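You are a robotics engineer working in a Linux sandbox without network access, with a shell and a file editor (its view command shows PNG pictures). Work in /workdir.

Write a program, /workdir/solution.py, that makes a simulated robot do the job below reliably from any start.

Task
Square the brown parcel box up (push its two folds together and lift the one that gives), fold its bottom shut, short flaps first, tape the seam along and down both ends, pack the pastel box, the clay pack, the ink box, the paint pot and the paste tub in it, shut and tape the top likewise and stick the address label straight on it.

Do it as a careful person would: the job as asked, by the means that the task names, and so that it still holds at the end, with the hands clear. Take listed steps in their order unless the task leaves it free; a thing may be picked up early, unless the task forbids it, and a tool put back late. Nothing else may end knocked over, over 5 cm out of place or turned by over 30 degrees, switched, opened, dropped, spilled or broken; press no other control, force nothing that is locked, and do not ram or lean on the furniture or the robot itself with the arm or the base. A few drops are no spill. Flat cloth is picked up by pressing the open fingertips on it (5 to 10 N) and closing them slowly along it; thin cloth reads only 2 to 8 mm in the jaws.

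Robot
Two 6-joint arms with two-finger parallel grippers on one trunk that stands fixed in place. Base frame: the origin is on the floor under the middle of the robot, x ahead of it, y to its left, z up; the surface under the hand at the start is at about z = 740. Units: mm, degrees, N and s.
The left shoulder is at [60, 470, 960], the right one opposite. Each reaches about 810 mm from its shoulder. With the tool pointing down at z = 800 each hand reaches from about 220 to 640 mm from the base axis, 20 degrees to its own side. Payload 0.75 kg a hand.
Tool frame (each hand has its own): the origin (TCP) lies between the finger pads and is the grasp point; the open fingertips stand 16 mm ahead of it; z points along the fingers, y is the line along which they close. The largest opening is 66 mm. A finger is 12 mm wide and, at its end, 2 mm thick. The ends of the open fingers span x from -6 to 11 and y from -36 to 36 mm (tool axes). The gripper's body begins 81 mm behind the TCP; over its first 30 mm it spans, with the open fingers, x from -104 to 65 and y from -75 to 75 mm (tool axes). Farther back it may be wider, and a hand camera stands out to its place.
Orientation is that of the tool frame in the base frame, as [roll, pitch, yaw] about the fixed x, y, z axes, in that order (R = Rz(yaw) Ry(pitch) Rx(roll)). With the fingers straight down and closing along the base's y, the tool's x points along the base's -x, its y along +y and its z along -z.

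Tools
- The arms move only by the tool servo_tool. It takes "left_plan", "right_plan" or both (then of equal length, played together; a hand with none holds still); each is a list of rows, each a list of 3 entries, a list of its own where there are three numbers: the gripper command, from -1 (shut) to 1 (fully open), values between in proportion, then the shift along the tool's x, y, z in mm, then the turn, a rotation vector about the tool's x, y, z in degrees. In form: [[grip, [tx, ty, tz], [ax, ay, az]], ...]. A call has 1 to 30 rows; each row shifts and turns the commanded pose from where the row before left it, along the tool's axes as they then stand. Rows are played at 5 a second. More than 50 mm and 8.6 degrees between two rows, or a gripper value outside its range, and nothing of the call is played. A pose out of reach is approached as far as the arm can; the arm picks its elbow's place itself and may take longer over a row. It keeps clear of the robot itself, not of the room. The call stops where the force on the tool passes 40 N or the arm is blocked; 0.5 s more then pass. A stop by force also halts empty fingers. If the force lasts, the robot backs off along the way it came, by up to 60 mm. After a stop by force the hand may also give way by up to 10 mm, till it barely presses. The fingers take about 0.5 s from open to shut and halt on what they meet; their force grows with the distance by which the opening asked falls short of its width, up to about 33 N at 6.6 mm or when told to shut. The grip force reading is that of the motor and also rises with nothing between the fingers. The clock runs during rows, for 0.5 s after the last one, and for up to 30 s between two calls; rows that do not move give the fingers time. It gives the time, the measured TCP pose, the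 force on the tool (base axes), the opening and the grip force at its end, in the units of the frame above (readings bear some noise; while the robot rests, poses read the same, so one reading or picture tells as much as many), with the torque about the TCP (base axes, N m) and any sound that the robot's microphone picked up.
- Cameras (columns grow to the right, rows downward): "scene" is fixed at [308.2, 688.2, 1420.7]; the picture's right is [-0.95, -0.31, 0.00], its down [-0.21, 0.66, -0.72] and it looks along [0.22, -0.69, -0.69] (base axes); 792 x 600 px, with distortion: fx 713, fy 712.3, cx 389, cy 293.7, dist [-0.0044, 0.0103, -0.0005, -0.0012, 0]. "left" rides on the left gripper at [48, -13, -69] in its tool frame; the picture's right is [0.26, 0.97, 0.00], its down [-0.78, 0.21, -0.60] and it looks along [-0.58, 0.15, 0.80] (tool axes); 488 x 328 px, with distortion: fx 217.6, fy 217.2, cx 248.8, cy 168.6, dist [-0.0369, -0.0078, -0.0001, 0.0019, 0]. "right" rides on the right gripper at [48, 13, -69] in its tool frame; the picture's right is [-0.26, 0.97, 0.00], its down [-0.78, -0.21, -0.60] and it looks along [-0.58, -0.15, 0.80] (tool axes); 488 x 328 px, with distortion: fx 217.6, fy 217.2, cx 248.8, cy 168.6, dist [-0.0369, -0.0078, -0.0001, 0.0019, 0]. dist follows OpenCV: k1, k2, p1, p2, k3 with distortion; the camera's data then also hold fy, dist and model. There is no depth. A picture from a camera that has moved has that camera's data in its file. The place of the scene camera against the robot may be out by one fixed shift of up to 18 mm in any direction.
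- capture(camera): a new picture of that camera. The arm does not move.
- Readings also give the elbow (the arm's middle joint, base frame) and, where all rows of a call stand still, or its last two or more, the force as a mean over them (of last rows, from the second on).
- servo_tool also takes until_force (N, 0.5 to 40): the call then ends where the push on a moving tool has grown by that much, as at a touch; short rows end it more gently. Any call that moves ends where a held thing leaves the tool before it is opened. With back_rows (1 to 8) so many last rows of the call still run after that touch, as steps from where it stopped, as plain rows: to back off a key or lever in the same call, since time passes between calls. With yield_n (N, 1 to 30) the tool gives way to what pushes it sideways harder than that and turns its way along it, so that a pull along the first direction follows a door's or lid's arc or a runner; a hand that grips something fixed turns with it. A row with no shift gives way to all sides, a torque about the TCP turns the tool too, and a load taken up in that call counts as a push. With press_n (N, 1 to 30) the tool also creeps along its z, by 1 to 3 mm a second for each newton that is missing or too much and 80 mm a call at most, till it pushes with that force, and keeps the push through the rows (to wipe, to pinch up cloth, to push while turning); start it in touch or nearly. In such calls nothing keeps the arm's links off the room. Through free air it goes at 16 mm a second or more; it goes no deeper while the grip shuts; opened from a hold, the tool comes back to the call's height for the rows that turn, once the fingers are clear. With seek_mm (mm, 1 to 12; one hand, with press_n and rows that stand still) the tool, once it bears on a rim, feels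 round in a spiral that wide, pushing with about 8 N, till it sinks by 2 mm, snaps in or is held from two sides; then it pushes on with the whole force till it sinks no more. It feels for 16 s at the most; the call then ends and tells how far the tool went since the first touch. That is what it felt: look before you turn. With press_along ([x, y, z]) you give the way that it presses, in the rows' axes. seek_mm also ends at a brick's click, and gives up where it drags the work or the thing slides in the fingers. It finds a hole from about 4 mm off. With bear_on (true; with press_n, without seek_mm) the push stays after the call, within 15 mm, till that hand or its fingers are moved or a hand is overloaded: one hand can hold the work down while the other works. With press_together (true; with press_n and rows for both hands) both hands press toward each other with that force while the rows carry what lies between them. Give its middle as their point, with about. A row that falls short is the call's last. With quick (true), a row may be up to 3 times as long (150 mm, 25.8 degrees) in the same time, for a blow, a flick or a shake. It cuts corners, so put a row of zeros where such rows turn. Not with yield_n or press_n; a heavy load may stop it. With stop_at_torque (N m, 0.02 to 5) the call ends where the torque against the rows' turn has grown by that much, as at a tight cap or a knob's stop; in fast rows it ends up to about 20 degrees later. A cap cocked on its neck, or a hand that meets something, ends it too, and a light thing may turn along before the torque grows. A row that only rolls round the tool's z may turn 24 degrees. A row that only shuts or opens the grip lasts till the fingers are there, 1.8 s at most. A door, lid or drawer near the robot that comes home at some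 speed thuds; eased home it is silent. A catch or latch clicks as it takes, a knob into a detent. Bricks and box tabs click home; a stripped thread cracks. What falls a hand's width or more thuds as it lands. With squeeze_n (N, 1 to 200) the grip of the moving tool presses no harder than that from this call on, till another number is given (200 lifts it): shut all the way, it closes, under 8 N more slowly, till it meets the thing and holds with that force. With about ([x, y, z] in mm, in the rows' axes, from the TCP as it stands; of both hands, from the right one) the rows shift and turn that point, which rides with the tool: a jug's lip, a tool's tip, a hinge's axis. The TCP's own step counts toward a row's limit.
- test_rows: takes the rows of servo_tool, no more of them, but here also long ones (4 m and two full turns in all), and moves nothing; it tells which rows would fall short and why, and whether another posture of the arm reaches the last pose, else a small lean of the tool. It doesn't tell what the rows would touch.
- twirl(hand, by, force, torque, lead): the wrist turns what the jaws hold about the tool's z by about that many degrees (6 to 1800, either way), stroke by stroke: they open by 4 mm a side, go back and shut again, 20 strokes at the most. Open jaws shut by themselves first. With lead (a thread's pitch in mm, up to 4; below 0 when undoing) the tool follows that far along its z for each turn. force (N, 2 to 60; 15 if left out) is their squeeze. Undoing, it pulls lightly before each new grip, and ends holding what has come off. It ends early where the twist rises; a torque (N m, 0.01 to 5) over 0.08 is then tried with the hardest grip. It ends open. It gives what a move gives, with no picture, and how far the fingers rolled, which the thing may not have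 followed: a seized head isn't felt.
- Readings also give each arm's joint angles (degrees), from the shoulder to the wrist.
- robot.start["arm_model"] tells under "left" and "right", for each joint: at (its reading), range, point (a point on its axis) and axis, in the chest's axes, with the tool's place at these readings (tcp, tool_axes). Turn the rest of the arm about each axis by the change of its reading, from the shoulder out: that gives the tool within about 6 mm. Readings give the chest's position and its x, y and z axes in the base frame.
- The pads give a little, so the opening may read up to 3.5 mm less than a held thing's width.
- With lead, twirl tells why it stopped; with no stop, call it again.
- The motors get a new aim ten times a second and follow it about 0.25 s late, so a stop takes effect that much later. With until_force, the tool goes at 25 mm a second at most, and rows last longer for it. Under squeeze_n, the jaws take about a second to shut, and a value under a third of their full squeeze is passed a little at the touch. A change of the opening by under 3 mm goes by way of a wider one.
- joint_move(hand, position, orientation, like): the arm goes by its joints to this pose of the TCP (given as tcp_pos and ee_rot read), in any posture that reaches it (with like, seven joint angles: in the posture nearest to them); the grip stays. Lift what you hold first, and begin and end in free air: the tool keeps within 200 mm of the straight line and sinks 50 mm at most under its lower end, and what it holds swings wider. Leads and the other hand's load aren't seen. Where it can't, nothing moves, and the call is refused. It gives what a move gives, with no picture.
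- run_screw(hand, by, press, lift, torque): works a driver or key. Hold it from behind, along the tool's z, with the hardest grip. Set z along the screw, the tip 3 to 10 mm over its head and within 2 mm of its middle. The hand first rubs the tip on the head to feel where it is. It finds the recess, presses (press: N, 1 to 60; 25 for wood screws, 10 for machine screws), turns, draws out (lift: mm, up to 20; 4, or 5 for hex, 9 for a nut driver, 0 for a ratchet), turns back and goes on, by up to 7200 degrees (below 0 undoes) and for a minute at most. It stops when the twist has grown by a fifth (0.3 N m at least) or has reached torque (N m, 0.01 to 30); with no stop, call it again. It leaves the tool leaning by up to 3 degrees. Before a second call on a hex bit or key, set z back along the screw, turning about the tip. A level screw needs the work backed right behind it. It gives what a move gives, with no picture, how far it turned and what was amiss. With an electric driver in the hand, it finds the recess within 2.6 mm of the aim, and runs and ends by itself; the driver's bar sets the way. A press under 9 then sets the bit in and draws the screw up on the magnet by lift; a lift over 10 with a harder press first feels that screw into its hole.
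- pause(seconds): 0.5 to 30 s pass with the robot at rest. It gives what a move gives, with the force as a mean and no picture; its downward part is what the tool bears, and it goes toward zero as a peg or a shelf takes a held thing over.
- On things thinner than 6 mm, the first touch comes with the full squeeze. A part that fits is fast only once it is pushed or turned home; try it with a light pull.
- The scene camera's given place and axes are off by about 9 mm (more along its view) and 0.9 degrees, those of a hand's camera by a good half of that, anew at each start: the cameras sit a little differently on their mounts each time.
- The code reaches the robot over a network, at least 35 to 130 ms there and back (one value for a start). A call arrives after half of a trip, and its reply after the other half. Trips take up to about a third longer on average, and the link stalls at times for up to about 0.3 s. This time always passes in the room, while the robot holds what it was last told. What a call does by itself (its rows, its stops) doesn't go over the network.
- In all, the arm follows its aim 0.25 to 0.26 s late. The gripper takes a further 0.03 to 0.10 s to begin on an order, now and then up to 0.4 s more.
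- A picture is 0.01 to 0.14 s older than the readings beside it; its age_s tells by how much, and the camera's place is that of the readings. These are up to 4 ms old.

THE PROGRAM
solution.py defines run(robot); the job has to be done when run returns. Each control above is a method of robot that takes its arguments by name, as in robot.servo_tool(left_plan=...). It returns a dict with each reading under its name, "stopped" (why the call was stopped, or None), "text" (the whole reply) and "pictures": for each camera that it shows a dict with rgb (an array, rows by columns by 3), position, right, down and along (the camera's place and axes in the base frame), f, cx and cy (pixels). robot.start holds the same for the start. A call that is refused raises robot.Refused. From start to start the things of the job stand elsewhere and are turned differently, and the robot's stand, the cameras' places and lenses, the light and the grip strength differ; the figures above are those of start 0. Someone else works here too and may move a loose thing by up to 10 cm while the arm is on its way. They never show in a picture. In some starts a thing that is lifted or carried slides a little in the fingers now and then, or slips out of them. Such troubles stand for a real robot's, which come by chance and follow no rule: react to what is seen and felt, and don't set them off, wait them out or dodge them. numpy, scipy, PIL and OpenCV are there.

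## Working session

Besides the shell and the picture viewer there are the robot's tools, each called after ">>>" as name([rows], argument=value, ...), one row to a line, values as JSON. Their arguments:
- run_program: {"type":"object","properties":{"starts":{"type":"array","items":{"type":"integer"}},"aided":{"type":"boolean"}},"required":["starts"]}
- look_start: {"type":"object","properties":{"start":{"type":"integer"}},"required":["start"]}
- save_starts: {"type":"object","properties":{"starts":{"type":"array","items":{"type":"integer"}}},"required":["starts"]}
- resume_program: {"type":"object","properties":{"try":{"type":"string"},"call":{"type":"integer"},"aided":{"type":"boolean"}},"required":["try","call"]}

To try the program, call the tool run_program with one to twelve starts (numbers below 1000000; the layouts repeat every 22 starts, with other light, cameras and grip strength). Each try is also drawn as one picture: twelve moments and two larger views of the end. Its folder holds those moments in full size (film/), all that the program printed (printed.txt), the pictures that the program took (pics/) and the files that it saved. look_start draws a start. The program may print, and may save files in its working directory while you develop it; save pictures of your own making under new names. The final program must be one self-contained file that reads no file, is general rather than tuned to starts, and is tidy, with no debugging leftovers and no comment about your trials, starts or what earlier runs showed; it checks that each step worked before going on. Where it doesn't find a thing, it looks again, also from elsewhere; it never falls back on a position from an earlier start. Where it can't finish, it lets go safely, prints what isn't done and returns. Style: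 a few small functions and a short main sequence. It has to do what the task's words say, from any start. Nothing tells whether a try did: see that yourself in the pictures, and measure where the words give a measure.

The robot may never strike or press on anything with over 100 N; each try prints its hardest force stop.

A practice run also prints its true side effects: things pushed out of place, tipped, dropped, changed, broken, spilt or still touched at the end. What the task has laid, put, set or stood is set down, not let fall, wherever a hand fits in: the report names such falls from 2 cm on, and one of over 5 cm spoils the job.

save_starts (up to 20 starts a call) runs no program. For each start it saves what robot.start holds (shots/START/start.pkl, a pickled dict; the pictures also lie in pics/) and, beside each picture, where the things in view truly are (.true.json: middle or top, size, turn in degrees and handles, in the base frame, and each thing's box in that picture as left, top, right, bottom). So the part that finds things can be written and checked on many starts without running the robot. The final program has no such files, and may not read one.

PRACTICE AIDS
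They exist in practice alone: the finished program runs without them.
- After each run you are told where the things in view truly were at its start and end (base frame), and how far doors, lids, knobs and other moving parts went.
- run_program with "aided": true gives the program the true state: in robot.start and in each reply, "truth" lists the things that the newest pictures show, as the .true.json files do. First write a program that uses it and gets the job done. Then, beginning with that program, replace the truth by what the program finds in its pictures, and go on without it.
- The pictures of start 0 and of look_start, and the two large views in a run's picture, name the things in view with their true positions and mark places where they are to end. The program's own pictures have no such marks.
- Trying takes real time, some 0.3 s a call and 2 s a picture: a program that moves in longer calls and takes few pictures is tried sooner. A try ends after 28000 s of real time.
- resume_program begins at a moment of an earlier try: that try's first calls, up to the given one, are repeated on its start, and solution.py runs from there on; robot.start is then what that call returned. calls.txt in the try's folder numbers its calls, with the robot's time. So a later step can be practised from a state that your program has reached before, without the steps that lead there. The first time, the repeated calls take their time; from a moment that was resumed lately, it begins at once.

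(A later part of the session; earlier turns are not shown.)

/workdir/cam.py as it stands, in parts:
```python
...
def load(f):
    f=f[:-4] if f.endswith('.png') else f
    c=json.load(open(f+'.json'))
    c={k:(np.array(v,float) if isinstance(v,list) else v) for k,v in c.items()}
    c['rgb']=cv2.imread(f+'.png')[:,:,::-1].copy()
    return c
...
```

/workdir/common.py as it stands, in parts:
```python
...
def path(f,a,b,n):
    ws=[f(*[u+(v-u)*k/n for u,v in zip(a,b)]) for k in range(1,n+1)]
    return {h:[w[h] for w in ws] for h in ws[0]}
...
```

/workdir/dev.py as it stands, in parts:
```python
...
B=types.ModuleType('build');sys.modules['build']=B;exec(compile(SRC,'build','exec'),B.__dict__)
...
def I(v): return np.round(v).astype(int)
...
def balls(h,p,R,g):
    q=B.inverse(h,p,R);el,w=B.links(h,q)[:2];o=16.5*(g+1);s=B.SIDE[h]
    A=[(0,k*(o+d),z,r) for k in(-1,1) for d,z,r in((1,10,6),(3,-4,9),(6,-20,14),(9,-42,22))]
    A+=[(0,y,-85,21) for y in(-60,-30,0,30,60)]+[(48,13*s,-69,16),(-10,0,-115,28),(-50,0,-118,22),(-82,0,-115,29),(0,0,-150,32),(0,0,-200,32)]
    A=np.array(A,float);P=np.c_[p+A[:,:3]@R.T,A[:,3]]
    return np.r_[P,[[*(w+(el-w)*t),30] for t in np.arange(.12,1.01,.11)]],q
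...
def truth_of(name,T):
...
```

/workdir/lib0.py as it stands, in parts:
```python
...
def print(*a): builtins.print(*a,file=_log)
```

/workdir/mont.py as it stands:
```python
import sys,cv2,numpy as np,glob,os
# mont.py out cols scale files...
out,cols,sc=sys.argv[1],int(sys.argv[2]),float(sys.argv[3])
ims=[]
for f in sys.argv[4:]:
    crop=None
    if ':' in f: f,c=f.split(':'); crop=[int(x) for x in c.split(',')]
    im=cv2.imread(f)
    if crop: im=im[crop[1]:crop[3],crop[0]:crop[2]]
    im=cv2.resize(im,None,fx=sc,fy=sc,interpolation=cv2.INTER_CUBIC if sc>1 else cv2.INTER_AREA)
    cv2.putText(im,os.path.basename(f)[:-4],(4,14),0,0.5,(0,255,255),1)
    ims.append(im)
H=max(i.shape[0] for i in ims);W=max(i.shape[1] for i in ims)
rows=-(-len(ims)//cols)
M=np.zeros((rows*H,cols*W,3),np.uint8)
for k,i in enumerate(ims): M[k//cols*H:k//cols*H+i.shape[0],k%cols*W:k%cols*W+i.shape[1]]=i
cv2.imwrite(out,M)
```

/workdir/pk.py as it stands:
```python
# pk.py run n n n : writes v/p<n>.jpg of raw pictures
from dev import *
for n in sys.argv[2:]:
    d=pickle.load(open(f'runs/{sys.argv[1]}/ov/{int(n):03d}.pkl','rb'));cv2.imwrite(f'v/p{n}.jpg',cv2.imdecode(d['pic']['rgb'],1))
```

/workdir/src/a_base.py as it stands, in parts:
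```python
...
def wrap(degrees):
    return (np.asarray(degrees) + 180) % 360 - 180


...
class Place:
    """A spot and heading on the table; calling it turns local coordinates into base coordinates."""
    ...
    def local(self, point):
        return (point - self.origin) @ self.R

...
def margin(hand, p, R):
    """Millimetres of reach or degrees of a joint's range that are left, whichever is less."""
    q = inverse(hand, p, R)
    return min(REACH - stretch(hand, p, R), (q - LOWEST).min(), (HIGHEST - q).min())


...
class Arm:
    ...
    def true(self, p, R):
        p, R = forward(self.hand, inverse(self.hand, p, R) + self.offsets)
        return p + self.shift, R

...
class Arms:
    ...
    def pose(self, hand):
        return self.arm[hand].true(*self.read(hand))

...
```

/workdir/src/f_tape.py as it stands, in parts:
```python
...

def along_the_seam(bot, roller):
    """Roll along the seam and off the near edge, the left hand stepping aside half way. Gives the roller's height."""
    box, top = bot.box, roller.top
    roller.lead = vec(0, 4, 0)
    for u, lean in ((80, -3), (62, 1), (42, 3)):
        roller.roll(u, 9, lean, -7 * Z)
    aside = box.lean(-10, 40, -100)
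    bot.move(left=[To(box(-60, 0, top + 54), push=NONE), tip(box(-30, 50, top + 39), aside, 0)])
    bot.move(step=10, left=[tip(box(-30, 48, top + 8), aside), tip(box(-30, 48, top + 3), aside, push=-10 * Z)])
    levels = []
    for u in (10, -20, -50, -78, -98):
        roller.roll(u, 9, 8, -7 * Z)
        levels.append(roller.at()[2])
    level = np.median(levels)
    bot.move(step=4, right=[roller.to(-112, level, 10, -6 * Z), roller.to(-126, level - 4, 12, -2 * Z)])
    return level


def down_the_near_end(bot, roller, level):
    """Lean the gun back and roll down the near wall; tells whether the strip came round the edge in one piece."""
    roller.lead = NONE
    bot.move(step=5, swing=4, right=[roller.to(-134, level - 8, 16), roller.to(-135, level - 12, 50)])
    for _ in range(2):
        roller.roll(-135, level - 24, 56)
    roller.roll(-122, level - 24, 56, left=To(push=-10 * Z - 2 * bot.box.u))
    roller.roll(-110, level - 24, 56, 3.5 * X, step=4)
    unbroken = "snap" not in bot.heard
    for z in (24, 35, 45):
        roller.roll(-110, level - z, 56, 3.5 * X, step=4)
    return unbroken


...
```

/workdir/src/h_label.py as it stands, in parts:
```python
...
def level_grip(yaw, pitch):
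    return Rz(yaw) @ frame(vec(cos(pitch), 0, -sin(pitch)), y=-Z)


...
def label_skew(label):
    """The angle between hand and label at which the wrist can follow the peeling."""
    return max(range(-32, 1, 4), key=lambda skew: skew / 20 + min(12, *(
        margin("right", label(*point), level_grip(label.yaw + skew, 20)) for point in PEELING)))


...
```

View /workdir/v/a.png

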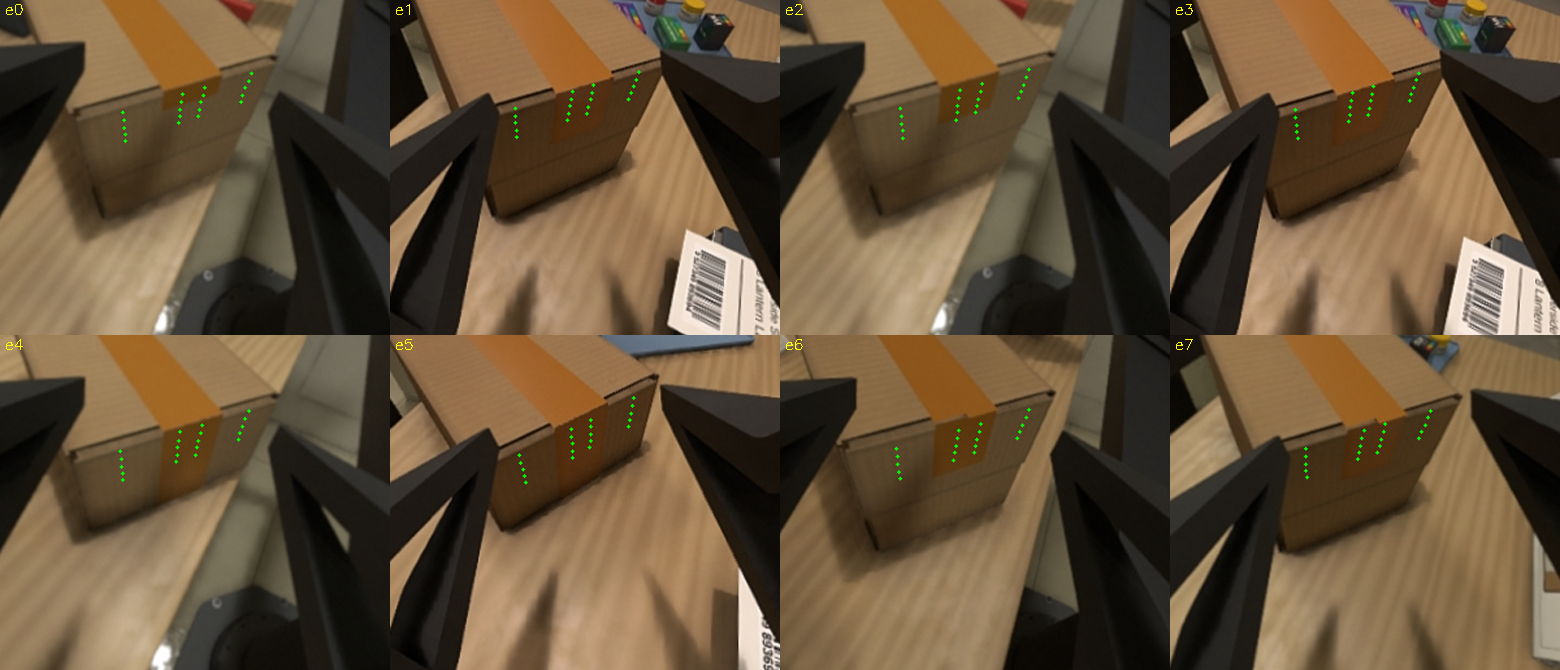

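```bash
cd /workdir; for r in 13 3; do grep -n "along_the_seam:1[0-9]\|down_the_near\|cut_off\|heard\|fit orange" runs/089_start$r/log.txt | sed 's/down_the_near_end/down/; s/along_the_seam/along/' | awk '/orange/{print} /along:14/{p=1} p{print} /cut_off:[89]/{p=0}' | cut -c1-150 | sed 's/ l:.* w3[0-9]//'; done
```

```text
150: fit orange #151 left ok q0.43 n26 s6 x[46.8 -11.8 -1.2] err[-6.2 44.6 35.8] 0.0s
152: fit orange #153 left ok q0.45 n26 s6 x[46.7 -14. -1.9] err[-6.2 42.3 35.1] 0.0s
186:#175 along:14 t327 w22 RO[-134 2 7] ld[-7 2 0] gun[-120 3 152] foot-12 t89
187:#176 down:3 t333 w22 RO[-132 7 12] ld[0 0 0] gun[-213 3 135] foot-10 t92
188:#177 down:5 t335 w22 RO[-133 7 2] ld[0 0 0] gun[-226 3 116] foot-20 t92
189:#178 down:5 t336 w22 RO[-133 3 -8] ld[-1 -4 -7] gun[-227 0 105] foot-30 t91
190:#179 down:6 t337 w22 RO[-126 2 -11] ld[-1 -6 -9] gun[-219 -2 102] foot-34 t92
191:#180 down:7 t338 w22 RO[-119 3 0] ld[0 -7 -8] gun[-216 -6 108] foot-32 t93
192: #181 heard: rip
193:#181 down:10 t340 w23 RO[-112 1 -5] ld[0 -9 -14] gun[-213 -10 100] foot-43 t94
194:#182 down:10 t341 w23 RO[-109 1 -19] ld[0 -9 -17] gun[-211 -13 85] foot-60 t94
195:#183 down:10 t342 w23 RO[-107 1 -32] ld[0 -10 -18] gun[-209 -14 72] foot-74 t94
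196: #184 heard: snap
197:#184 cut_off:4 t343 w23 RO[-104 1 -33] ld[0 -10 -17] gun[-195 -14 81] foot-73 t92
198:#185 cut_off:4 t345 w23 RO[-105 0 -33] ld[0 -11 -16] gun[-182 -15 89] foot-70 t91
199:#186 cut_off:8 t348 w22 RO[-169 8 -22] ld[0 0 0] gun[-198 3 118] foot-48 t91
229: fit orange #220 left ok q0.42 n26 s5 x[47.4 -10.1 -1. ] err[-1.5 50. 35. ] 0.0s
231: fit orange #222 left ok q0.43 n26 s6 x[47.2 -10.6 -1.8] err[-1.8 49.5 34.2] 0.0s
264:#244 along:14 t458 w22 RO[-130 3 9] ld[-6 4 0] gun[-117 4 153] foot-10 t90
265:#245 down:3 t464 w22 RO[-134 6 13] ld[0 0 0] gun[-213 2 135] foot-11 t91
266:#246 down:5 t466 w22 RO[-133 7 3] ld[0 0 0] gun[-226 2 115] foot-22 t92
267:#247 down:5 t467 w22 RO[-131 3 -7] ld[-1 -4 -7] gun[-225 -1 105] foot-31 t91
268:#248 down:6 t468 w22 RO[-122 1 -9] ld[-2 -6 -9] gun[-216 -3 104] foot-33 t91
269:#249 down:7 t469 w22 RO[-114 3 0] ld[0 -6 -9] gun[-211 -3 108] foot-31 t93
270: #250 heard: rip
271:#250 down:10 t471 w22 RO[-110 0 -5] ld[0 -8 -15] gun[-208 -7 101] foot-40 t93
272:#251 down:10 t472 w23 RO[-104 1 -18] ld[0 -8 -18] gun[-204 -11 86] foot-59 t94
273:#252 down:10 t473 w23 RO[-103 2 -27] ld[0 -9 -19] gun[-204 -11 76] foot-70 t94
274:#253 cut_off:4 t474 w23 RO[-101 1 -32] ld[0 -10 -20] gun[-190 -11 81] foot-72 t93
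275: #254 heard: snap
276:#254 cut_off:4 t476 w23 RO[-101 0 -32] ld[0 -11 -19] gun[-178 -13 88] foot-70 t92
277:#255 cut_off:8 t479 w23 RO[-169 8 -21] ld[0 0 0] gun[-199 0 119] foot-47 t89
492: fit orange #477 left ok q0.45 n27 s7 x[47.5 -6.5 -1.5] err[-4.7 18.2 32.5] 0.0s
494: fit orange #479 left ok q0.45 n24 s6 x[47.3 1.7 -1.9] err[-4.9 26.3 32.1] 0.0s
529:#501 along:14 t954 w22 RO[-132 3 2] ld[-11 3 0] gun[-122 4 154] foot-10 t90
530:#502 down:3 t960 w22 RO[-128 10 7] ld[0 0 0] gun[-217 6 133] foot-12 t92
531:#503 down:5 t962 w22 RO[-128 10 -4] ld[0 0 0] gun[-230 6 113] foot-23 t92
532:#504 down:5 t963 w22 RO[-129 3 -14] ld[-2 -6 -7] gun[-233 -1 102] foot-33 t91
533:#505 down:6 t964 w22 RO[-119 2 -15] ld[-4 -8 -8] gun[-222 -2 100] foot-35 t91
534:#506 down:7 t965 w22 RO[-107 3 -5] ld[0 -9 -8] gun[-214 -4 105] foot-33 t93
535: #507 heard: rip
536:#507 down:10 t966 w23 RO[-104 1 -11] ld[0 -11 -14] gun[-210 -7 98] foot-43 t93
537:#508 down:10 t968 w23 RO[-101 2 -22] ld[0 -11 -17] gun[-210 -8 86] foot-56 t93
538: #509 heard: rip snap rip
539:#509 down:10 t969 w22 RO[-101 2 -35] ld[0 -12 -20] gun[-209 -9 72] foot-70 t93
540:#510 cut_off:4 t971 w23 RO[-95 0 -39] ld[0 -13 -20] gun[-192 -11 77] foot-76 t93
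541: #511 heard: snap
542:#511 cut_off:4 t972 w23 RO[-96 -1 -41] ld[0 -13 -18] gun[-179 -12 84] foot-74 t92
543:#512 cut_off:8 t975 w22 RO[-164 9 -23] ld[0 0 0] gun[-199 4 123] foot-44 t92
153: fit orange #155 left ok q0.46 n24 s6 x[51.6 -8. -1.1] err[-2.2 62. 37.9] 0.0s
155: fit orange #157 left ok q0.47 n26 s7 x[51.8 -9.6 -1.1] err[-1.9 60.3 37.9] 0.0s
188:#179 along:14 t353 w22 RO[-131 3 11] ld[-7 3 0] gun[-110 2 155] foot-9 t89
189: WARN down:3 {'right reach': (-6 27)}
190:#180 down:3 t360 w22 RO[-131 6 15] ld[0 0 0] gun[-203 1 138] foot-9 t92
191: WARN down:5 {'right reach': (-9 5)}
192:#181 down:5 t361 w22 RO[-132 8 4] ld[0 0 0] gun[-217 2 118] foot-19 t93
193: WARN down:5 {'right reach': (-7 0)}
194:#182 down:5 t362 w22 RO[-134 1 -6] ld[-1 -5 -8] gun[-219 -4 107] foot-30 t92
195: WARN down:6 {'right reach': (-1 0)}
196:#183 down:6 t364 w22 RO[-132 0 -10] ld[-1 -5 -10] gun[-216 -6 104] foot-35 t93
197: WARN down:7 {'right reach': (-2 2)}
198: #184 heard: rip
199:#184 down:7 t365 w22 RO[-127 1 1] ld[0 -5 -9] gun[-213 -5 110] foot-32 t94
200: #185 heard: rip
201:#185 down:10 t366 w23 RO[-123 1 -4] ld[0 -6 -16] gun[-211 -5 102] foot-41 t93
202:#186 down:10 t367 w23 RO[-121 2 -18] ld[0 -6 -19] gun[-209 -5 88] foot-56 t93
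203: #187 heard: rip
204:#187 down:10 t369 w23 RO[-120 2 -28] ld[0 -7 -20] gun[-208 -5 78] foot-67 t93
205:#188 cut_off:4 t370 w23 RO[-117 4 -31] ld[0 -8 -20] gun[-194 -5 83] foot-70 t93
206: #189 heard: snap
207:#189 cut_off:4 t372 w23 RO[-115 2 -31] ld[0 -11 -19] gun[-180 -6 90] foot-69 t93
208:#190 cut_off:8 t374 w23 RO[-168 6 -20] ld[0 0 0] gun[-189 3 118] foot-48 t90
```

```bash
cd /workdir; python3 pk.py 089_start13 200 269 526 527 153 222; python3 pk.py 089_start3 204; python3 mont.py v/b.png 4 4 v/p{200,269,526,204}.jpg:195,110,295,220; python3 mont.py v/c.png 2 1.6 v/p153.jpg v/p222.jpg; python3 - <<'E'
import cv2,numpy as np
a,b=cv2.imread('/workdir/v/b.png'),cv2.imread('/workdir/v/c.png');W=max(a.shape[1],b.shape[1])
cv2.imwrite('/workdir/v/a.png',np.vstack([np.pad(i,((0,0),(0,W-i.shape[1]),(0,0))) for i in(a,b)]))
import pickle,sys
sys.path.insert(0,'/workdir');import dev
T=pickle.load(open('/workdir/runs/089_start13/ov/526.pkl','rb'))['T'];print(list(T));print(T['red tape gun']);print([v for k,v in T.items() if 'tape' in k and 'gun' not in k])
E
ls runs/089_start13/pics | wc -l; ls runs/089_start13/pics | sed -n 100,112p
```

```text
['box', 'pastel box', 'box inside', 'clay pack', 'ink box', 'paint pot', 'paste tub', 'address label', 'goods tray', 'box front bottom flap', 'box left bottom flap', 'box back bottom flap', 'box right bottom flap', 'box left wall', 'box back wall', 'box right wall', 'red tape gun', 'box right top flap', 'box back top flap', 'box left top flap', 'box front top flap', 'parcel leaflet', 'teal t-shirt', 'label feeder']
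{'name': 'red tape gun', 'centre': [516.0, -373.0, 769.0], 'size': [307.0, 125.0, 58.0], 'yaw': -5.0, 'tilt': 0, 'foot_top_z': [740.0, 798.0], 'handles': [[422.0, -382.0, 769.0]]}
[]
150
386_left.png
390_left.json
390_left.png
394_left.json
394_left.png
396_left.json
396_left.png
413_left.json
413_left.png
417_left.json
417_left.png
423_left.json
423_left.png
```

View /workdir/v/a.png

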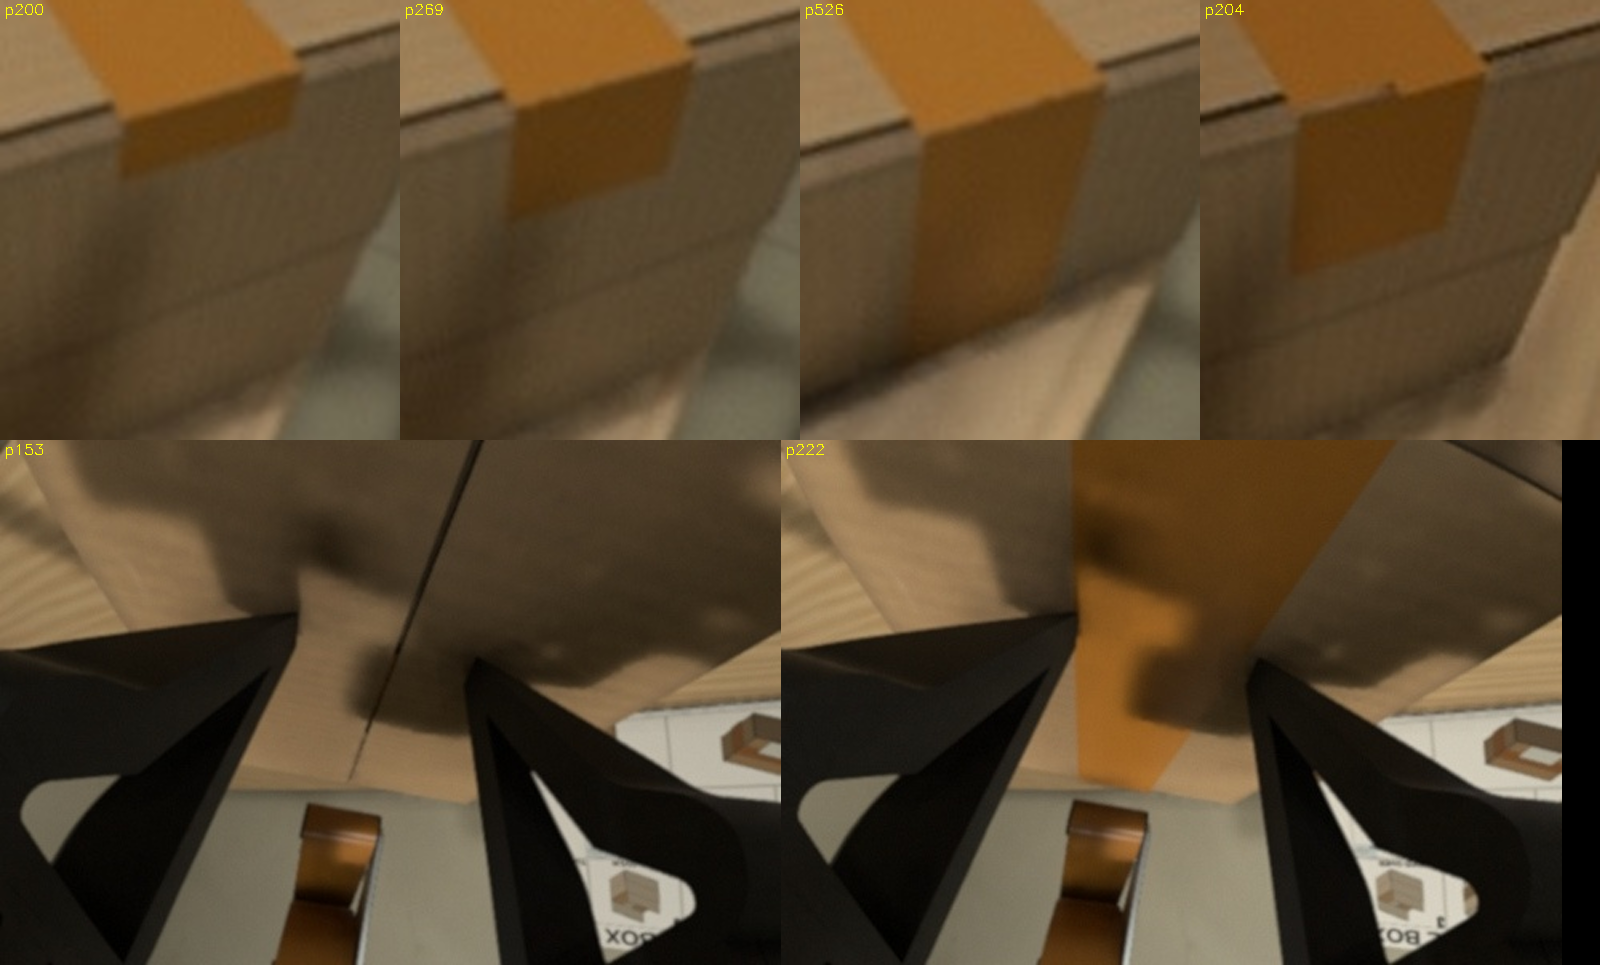

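```bash
cd /workdir; sed -n 556,586p runs/089_start13/log.txt | sed 's/| box/|/; s/ t90.*//' | cut -c1-150; ls runs/089_start13 runs/089_start13/film; ls runs/089_start13/pics | tail -8; tail -5 runs/089_start13/calls.txt | cut -c1-200; grep -l "stick_label\|take_label" runs/*/log.txt
```

```text
== label #527 real 1738
#528 label:2 t1010 l:[318 332 1023] e[-2 2 -1] F[0 0 -3] w66 |[457 43 787] y-34
#529 look:2 t1016 r:[581 -284 867] e[1 0 2] F[6 2 -1] w66 |[457 43 787] y-34
#530 look:2 t1019 r:[598 -242 957] e[1 0 2] F[4 3 -1] w66 |[457 43 787] y-34
 fit LABEL #532 right ok q0.72 n21 s11 x[679. -183.1 0. ] err[-0. -3.1 0. ] 0.1s
#533 take_label:3 t1024 r:[546 -181 958] e[2 2 3] F[1 0 1] w23 |[457 43 787] y-34
#534 take_label:4 t1026 r:[594 -180 821] e[2 3 3] F[-2 -2 3] w23 |[457 51 787] y-31
#535 take_label:5 t1027 r:[593 -181 817] e[1 2 0] F[0 2 2] w23 |[457 51 787] y-31
#536 take_label:5 t1028 r:[592 -183 820] e[0 0 2] F[4 4 -2] w23 |[457 51 787] y-31
#537 take_label:6 t1029 r:[639 -182 815] e[1 1 1] F[-4 -3 2] w23 |[457 51 787] y-31
#538 take_label:7 t1030 r:[638 -184 814] e[0 -1 0] F[5 2 -4] w23 |[457 51 787] y-31
#539 take_label:8 t1031 r:[640 -184 825] e[2 0 10] F[-2 0 -1] w0 |[457 51 787] y-31
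#540 take_label:9 t1034 r:[588 -182 837] e[1 1 2] F[4 3 -4] w0 |[457 51 787] y-31
#541 take_label:10 t1037 r:[515 -183 951] e[1 1 2] F[1 1 -3] w0 |[457 51 787] y-31
#542 stick_label:10 t1039 r:[364 -34 944] e[1 5 5] F[-3 -6 0] w0 |[457 51 787] y-31
#543 stick_label:11 t1040 r:[376 -44 913] e[2 2 4] F[-1 1 1] w0 |[457 51 787] y-31
#544 stick_label:12 t1041 r:[374 -46 906] e[1 0 -2] F[3 9 -3] w0 |[457 51 787] y-31
#545 stick_label:12 t1042 r:[373 -48 907] e[0 -2 -1] F[1 5 -3] w0 |[457 51 787] y-31
#546 stick_label:13 t1044 l:[457 8 927] e[2 2 2] F[-5 5 1] w0 |[457 51 787] y-31
#547 stick_label:14 t1047 r:[364 -38 871] e[2 1 3] F[-2 -5 2] w0 |[457 51 787] y-31
#548 stick_label:15 t1048 l:[425 -81 862] e[1 -1 2] F[-6 6 1] w0 |[457 51 787] y-31
#549 stick_label:16 t1050 l:[425 -82 841] e[2 -2 10] F[-3 3 14] w0 |[457 51 787] y-31
#550 stick_label:17 t1052 r:[360 -35 848] e[6 -2 4] F[1 -7 2] w0 |[457 51 787] y-31
#551 stick_label:18 t1053 l:[403 -55 841] e[12 2 10] F[7 -6 5] w0 |[449 57 787] y-30
#552 stick_label:19 t1055 r:[354 -31 846] e[0 2 2] F[-2 -5 0] w13 |[449 57 787] y-30
#553 stick_label:20 t1057 r:[320 -6 853] e[3 2 3] F[-2 -8 2] w13 |[449 57 787] y-30
#554 stick_label:21 t1059 r:[288 -40 936] e[3 1 3] F[1 7 0] w13 |[449 57 787] y-30
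#555 stick_label:22 t1061 l:[361 -26 841] e[13 2 9] F[6 -5 5] w0 |[432 68 787] y-32
#556 stick_label:23 t1063 l:[456 70 954] e[2 2 1] F[-4 4 0] w0 |[432 68 787] y-32
#557 label:11 t1065 l:[319 329 1025] e[-1 -1 1] F[4 -2 1] w66 r:[319 -331 1023] e[-1 -1 -1] F[2 2 1] w66 |[432 68 787] y-32
== done [0.3 -0.5 0.7 -1.5 1.2 1. -0.5 -3.4 1.8 -0.4 2.8 -1.4] [0.1 -0.1 0.1 -0.2 -1. -6.3 -3.9 -1.3 1.7 3.2 3.5 -8.9]
runs/089_start13:
calls.txt
film
film.png
fold_bottom.pkl
fold_top.pkl
label.pkl
log.txt
make_room.pkl
open_up.pkl
ov
pack.pkl
pics
printed.txt
solution.py
square_up.pkl
stand_on_end.pkl
survey.pkl
tape_bottom.pkl
tape_top.pkl
to_shutting.pkl
turn_over.pkl

runs/089_start13/film:
00_0s.png
01_47s.png
02_88s.png
03_122s.png
04_177s.png
05_247s.png
06_351s.png
07_491s.png
08_682s.png
09_799s.png
10_933s.png
11_1065s.png
576_right.json
576_right.png
579_left.json
579_left.png
580_right.json
580_right.png
585_right.json
585_right.png
553 1057.3 s servo_tool
554 1058.7 s servo_tool
555 1060.7 s servo_tool
556 1062.7 s servo_tool
557 1065.2 s servo_tool
runs/089_start13/log.txt
```

```bash
cd /workdir; cat > t7.py <<'E'
import os;os.environ['NOMALLOC']='1'
from dev import *
L=pickle.load(open('layouts.pkl','rb'))
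def clr(box,p,R):
    A=balls('right',p,R,-.3)[0];return (np.linalg.norm(np.maximum(np.abs(box.local(A[:,:3]))-(114,84,96),0),axis=1)-A[:,3]).min()
def stick(box,skew): return min([B.margin('right',box(u,-39,95+z),B.level_grip(box.yaw+skew,25)) for u,z in((-45,110),(-33,80),(-56,16),(-90,22))])
for n in range(22):
    lab=B.Place(*truth_of('LABEL',L[n]));lab=B.Place(*lab.pose[:2],B.wrap(lab.yaw));sk=B.label_skew(lab);R=B.level_grip(lab.yaw+sk,20)
    print(n,I(lab.pose),sk,'m',round(min(B.margin('right',lab(*p),R) for p in B.PEELING)),[(round(min(clr(b,lab(*p),R) for p in B.PEELING)),round(stick(b,sk))) for b in(B.SHUTTING,B.Place(420,20,-25-sk),B.Place(420,20,-15-sk),B.Place(430,30,-20-sk/2))],'tray',I(L[n]['goods tray']['centre'][:2]),round(L[n]['goods tray']['yaw']))
print(L[0]['goods tray']['size'],{k:(I(v['centre']),I(v['size'])) for k,v in L[0].items() if k in('parcel leaflet','label feeder')})
print([ (k,I(v['centre'][:2]).tolist()) for n in range(22) for k,v in L[n].items() if 'centre' in v and not any(w in k for w in('box','pack','pot','tub','label','tray','gun')) and v['centre'][0]<720 and abs(v['centre'][1])<300])
E
python3 t7.py
```

```text
0 [ 677 -245  -17] 0 m 18 [(-1, 10), (0, 7), (2, 18), (3, 10)] tray [492 316] -66
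1 [ 705 -191   12] 0 m 21 [(4, 10), (28, 7), (33, 18), (35, 10)] tray [490 341] 94
2 [ 679 -230    0] 0 m 23 [(-2, 10), (25, 7), (33, 18), (36, 10)] tray [502 312] -43
3 [ 617 -337  -10] 0 m 32 [(49, 10), (98, 7), (115, 18), (118, 10)] tray [418 286] 79Traceback (most recent call last):
  File "/workdir/t7.py", line 9, in <module>
    print(n,I(lab.pose),sk,'m',round(min(B.margin('right',lab(*p),R) for p in B.PEELING)),[(round(min(clr(b,lab(*p),R) for p in B.PEELING)),round(stick(b,sk))) for b in(B.SHUTTING,B.Place(420,20,-25-sk),B.Place(420,20,-15-sk),B.Place(430,30,-20-sk/2))],'tray',I(L[n]['goods tray']['centre'][:2]),round(L[n]['goods tray']['yaw']))
                                                                                                                                                                                                                                                                      ~~~~^^^^^^^^^^^^^^
KeyError: 'goods tray'
```

```bash
cd /workdir; sed -i "s/,'tray',I(L\[n\].*$/)/" t7.py; python3 t7.py | cut -c1-600
```

```text
0 [ 677 -245  -17] 0 m 18 [(-1, 10), (0, 7), (2, 18), (3, 10)]
1 [ 705 -191   12] 0 m 21 [(4, 10), (28, 7), (33, 18), (35, 10)]
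2 [ 679 -230    0] 0 m 23 [(-2, 10), (25, 7), (33, 18), (36, 10)]
3 [ 617 -337  -10] 0 m 32 [(49, 10), (98, 7), (115, 18), (118, 10)]
4 [ 715 -209   -4] 0 m 17 [(5, 10), (7, 7), (5, 18), (7, 10)]
5 [ 682 -229    6] 0 m 24 [(2, 10), (39, 7), (49, 18), (51, 10)]
6 [ 679 -230    0] 0 m 23 [(-2, 10), (25, 7), (33, 18), (36, 10)]
7 [ 721 -197    4] 0 m 18 [(8, 10), (12, 7), (18, 18), (21, 10)]
8 [ 692 -167   22] -4 m 14 [(0, 6), (23, 9), (35, 18), (34, 9)]
9 [ 691 -213  -11] 0 m 17 [(-3, 10), (-2, 7), (-2, 18), (-2, 10)]
10 [ 679 -230    0] 0 m 23 [(-2, 10), (25, 7), (33, 18), (36, 10)]
11 [ 679 -180    0] 0 m 20 [(-3, 10), (-3, 7), (-4, 18), (-3, 10)]
12 [ 682 -255    7] 0 m 24 [(24, 10), (66, 7), (77, 18), (79, 10)]
13 [ 679 -180    0] 0 m 20 [(-3, 10), (-3, 7), (-4, 18), (-3, 10)]
14 [ 679 -130    0] 0 m 15 [(-21, 10), (-6, 7), (-6, 18), (-6, 10)]
15 [ 684 -272  -18] 0 m 19 [(10, 10), (13, 7), (18, 18), (20, 10)]
16 [ 679 -180    0] 0 m 20 [(-3, 10), (-3, 7), (-4, 18), (-3, 10)]
17 [ 623 -315  -30] 0 m 23 [(-1, 10), (15, 7), (31, 18), (34, 10)]
18 [ 694 -255  -12] 0 m 20 [(8, 10), (13, 7), (19, 18), (22, 10)]
19 [ 679 -230    0] 0 m 23 [(-2, 10), (25, 7), (33, 18), (36, 10)]
20 [ 687 -177   28] -12 m 13 [(7, -3), (42, 11), (59, 20), (50, 7)]
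21 [ 688 -206    2] 0 m 22 [(-3, 10), (11, 7), (18, 18), (21, 10)]
[210.0, 240.0, 11.0] {}
[]
```

```bash
cd /workdir; sed -i "s/for b in(B.SHUTTING.*))\])/for b in(B.PACKING,B.Place(385,25,-12),B.Place(390,35,-8),B.Place(380,20,-5))])/" t7.py; python3 t7.py | cut -c1-600 | head -22
```

```text
0 [ 677 -245  -17] 0 m 18 [(26, 6), (13, 20), (21, 21), (14, 26)]
1 [ 705 -191   12] 0 m 21 [(41, 6), (49, 20), (63, 21), (56, 26)]
2 [ 679 -230    0] 0 m 23 [(30, 6), (44, 20), (61, 21), (51, 26)]
3 [ 617 -337  -10] 0 m 32 [(98, 6), (120, 20), (137, 21), (124, 26)]
4 [ 715 -209   -4] 0 m 17 [(38, 6), (23, 20), (30, 21), (24, 26)]
5 [ 682 -229    6] 0 m 24 [(48, 6), (63, 20), (76, 21), (68, 26)]
6 [ 679 -230    0] 0 m 23 [(30, 6), (44, 20), (61, 21), (51, 26)]
7 [ 721 -197    4] 0 m 18 [(40, 6), (33, 20), (43, 21), (36, 26)]
8 [ 692 -167   22] -4 m 14 [(41, 2), (45, 18), (56, 19), (49, 24)]
9 [ 691 -213  -11] 0 m 17 [(22, 6), (7, 20), (11, 21), (6, 26)]
10 [ 679 -230    0] 0 m 23 [(30, 6), (44, 20), (61, 21), (51, 26)]
11 [ 679 -180    0] 0 m 20 [(2, 6), (3, 20), (16, 21), (8, 26)]
12 [ 682 -255    7] 0 m 24 [(76, 6), (90, 20), (104, 21), (95, 26)]
13 [ 679 -180    0] 0 m 20 [(2, 6), (3, 20), (16, 21), (8, 26)]
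14 [ 679 -130    0] 0 m 15 [(-3, 6), (-3, 20), (-3, 21), (-3, 26)]
15 [ 684 -272  -18] 0 m 19 [(43, 6), (34, 20), (44, 21), (37, 26)]
16 [ 679 -180    0] 0 m 20 [(2, 6), (3, 20), (16, 21), (8, 26)]
17 [ 623 -315  -30] 0 m 23 [(29, 6), (35, 20), (51, 21), (42, 26)]
18 [ 694 -255  -12] 0 m 20 [(41, 6), (34, 20), (44, 21), (37, 26)]
19 [ 679 -230    0] 0 m 23 [(30, 6), (44, 20), (61, 21), (51, 26)]
20 [ 687 -177   28] -12 m 13 [(55, -11), (54, 13), (66, 14), (59, 20)]
21 [ 688 -206    2] 0 m 22 [(20, 6), (28, 20), (45, 21), (35, 26)]
```

```bash
cd /workdir; python3 - <<'E'
from dev import *
T=pickle.load(open('/workdir/runs/089_start13/ov/532.pkl','rb'))['T'];print(T['label feeder'],T['address label'])
E
cat runs/089_start13/printed.txt | tail -5; ls shots | tr '\n' ' '; python3 pk.py 089_start13 532; python3 - <<'E'
import cv2,numpy as np,glob,json
o=[]
for n in (13,20,17):
    f=glob.glob(f'/workdir/shots/{n}/pics/*scene.png')[0];t=json.load(open(f[:-4]+'.true.json'));t=t if isinstance(t,list) else list(t.values())[0]
    b=[x for x in t if x['name']=='label feeder'][0];b=[v for k,v in b.items() if 'box' in k or 'pix' in k][0];c=(int((b[0]+b[2])/2),int((b[1]+b[3])/2))
    o.append(cv2.resize(cv2.imread(f)[c[1]-45:c[1]+45,c[0]-55:c[0]+65],None,fx=4,fy=4,interpolation=cv2.INTER_CUBIC))
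a=np.hstack(o);b=np.hstack([cv2.resize(cv2.imread('/workdir/v/p532.jpg'),(720,484)),cv2.resize(cv2.imread('/workdir/runs/089_start13/film/11_1065s.png'),(720,484))]);cv2.imwrite('/workdir/v/a.png',np.vstack([a,b]))
E
```

```text
{'name': 'label feeder', 'centre': [705.0, -180.0, 777.0], 'size': [120.0, 118.0, 75.0], 'yaw': -90.0, 'tilt': 0, 'foot_top_z': [740.0, 815.0]} {'name': 'address label', 'centre': [679.0, -180.0, 815.0], 'size': [76.0, 114.0, 0.0], 'yaw': -90.0, 'tilt': 0, 'foot_top_z': [814.0, 816.0]}
DONE 1823s
0 1 10 11 12 13 14 15 16 17 18 19 2 20 21 22 23 24 25 26 27 28 29 3 30 31 32 33 34 35 36 37 38 39 4 5 6 7 8 9 Traceback (most recent call last):
  File "<stdin>", line 5, in <module>
TypeError: 'float' object is not iterable
```

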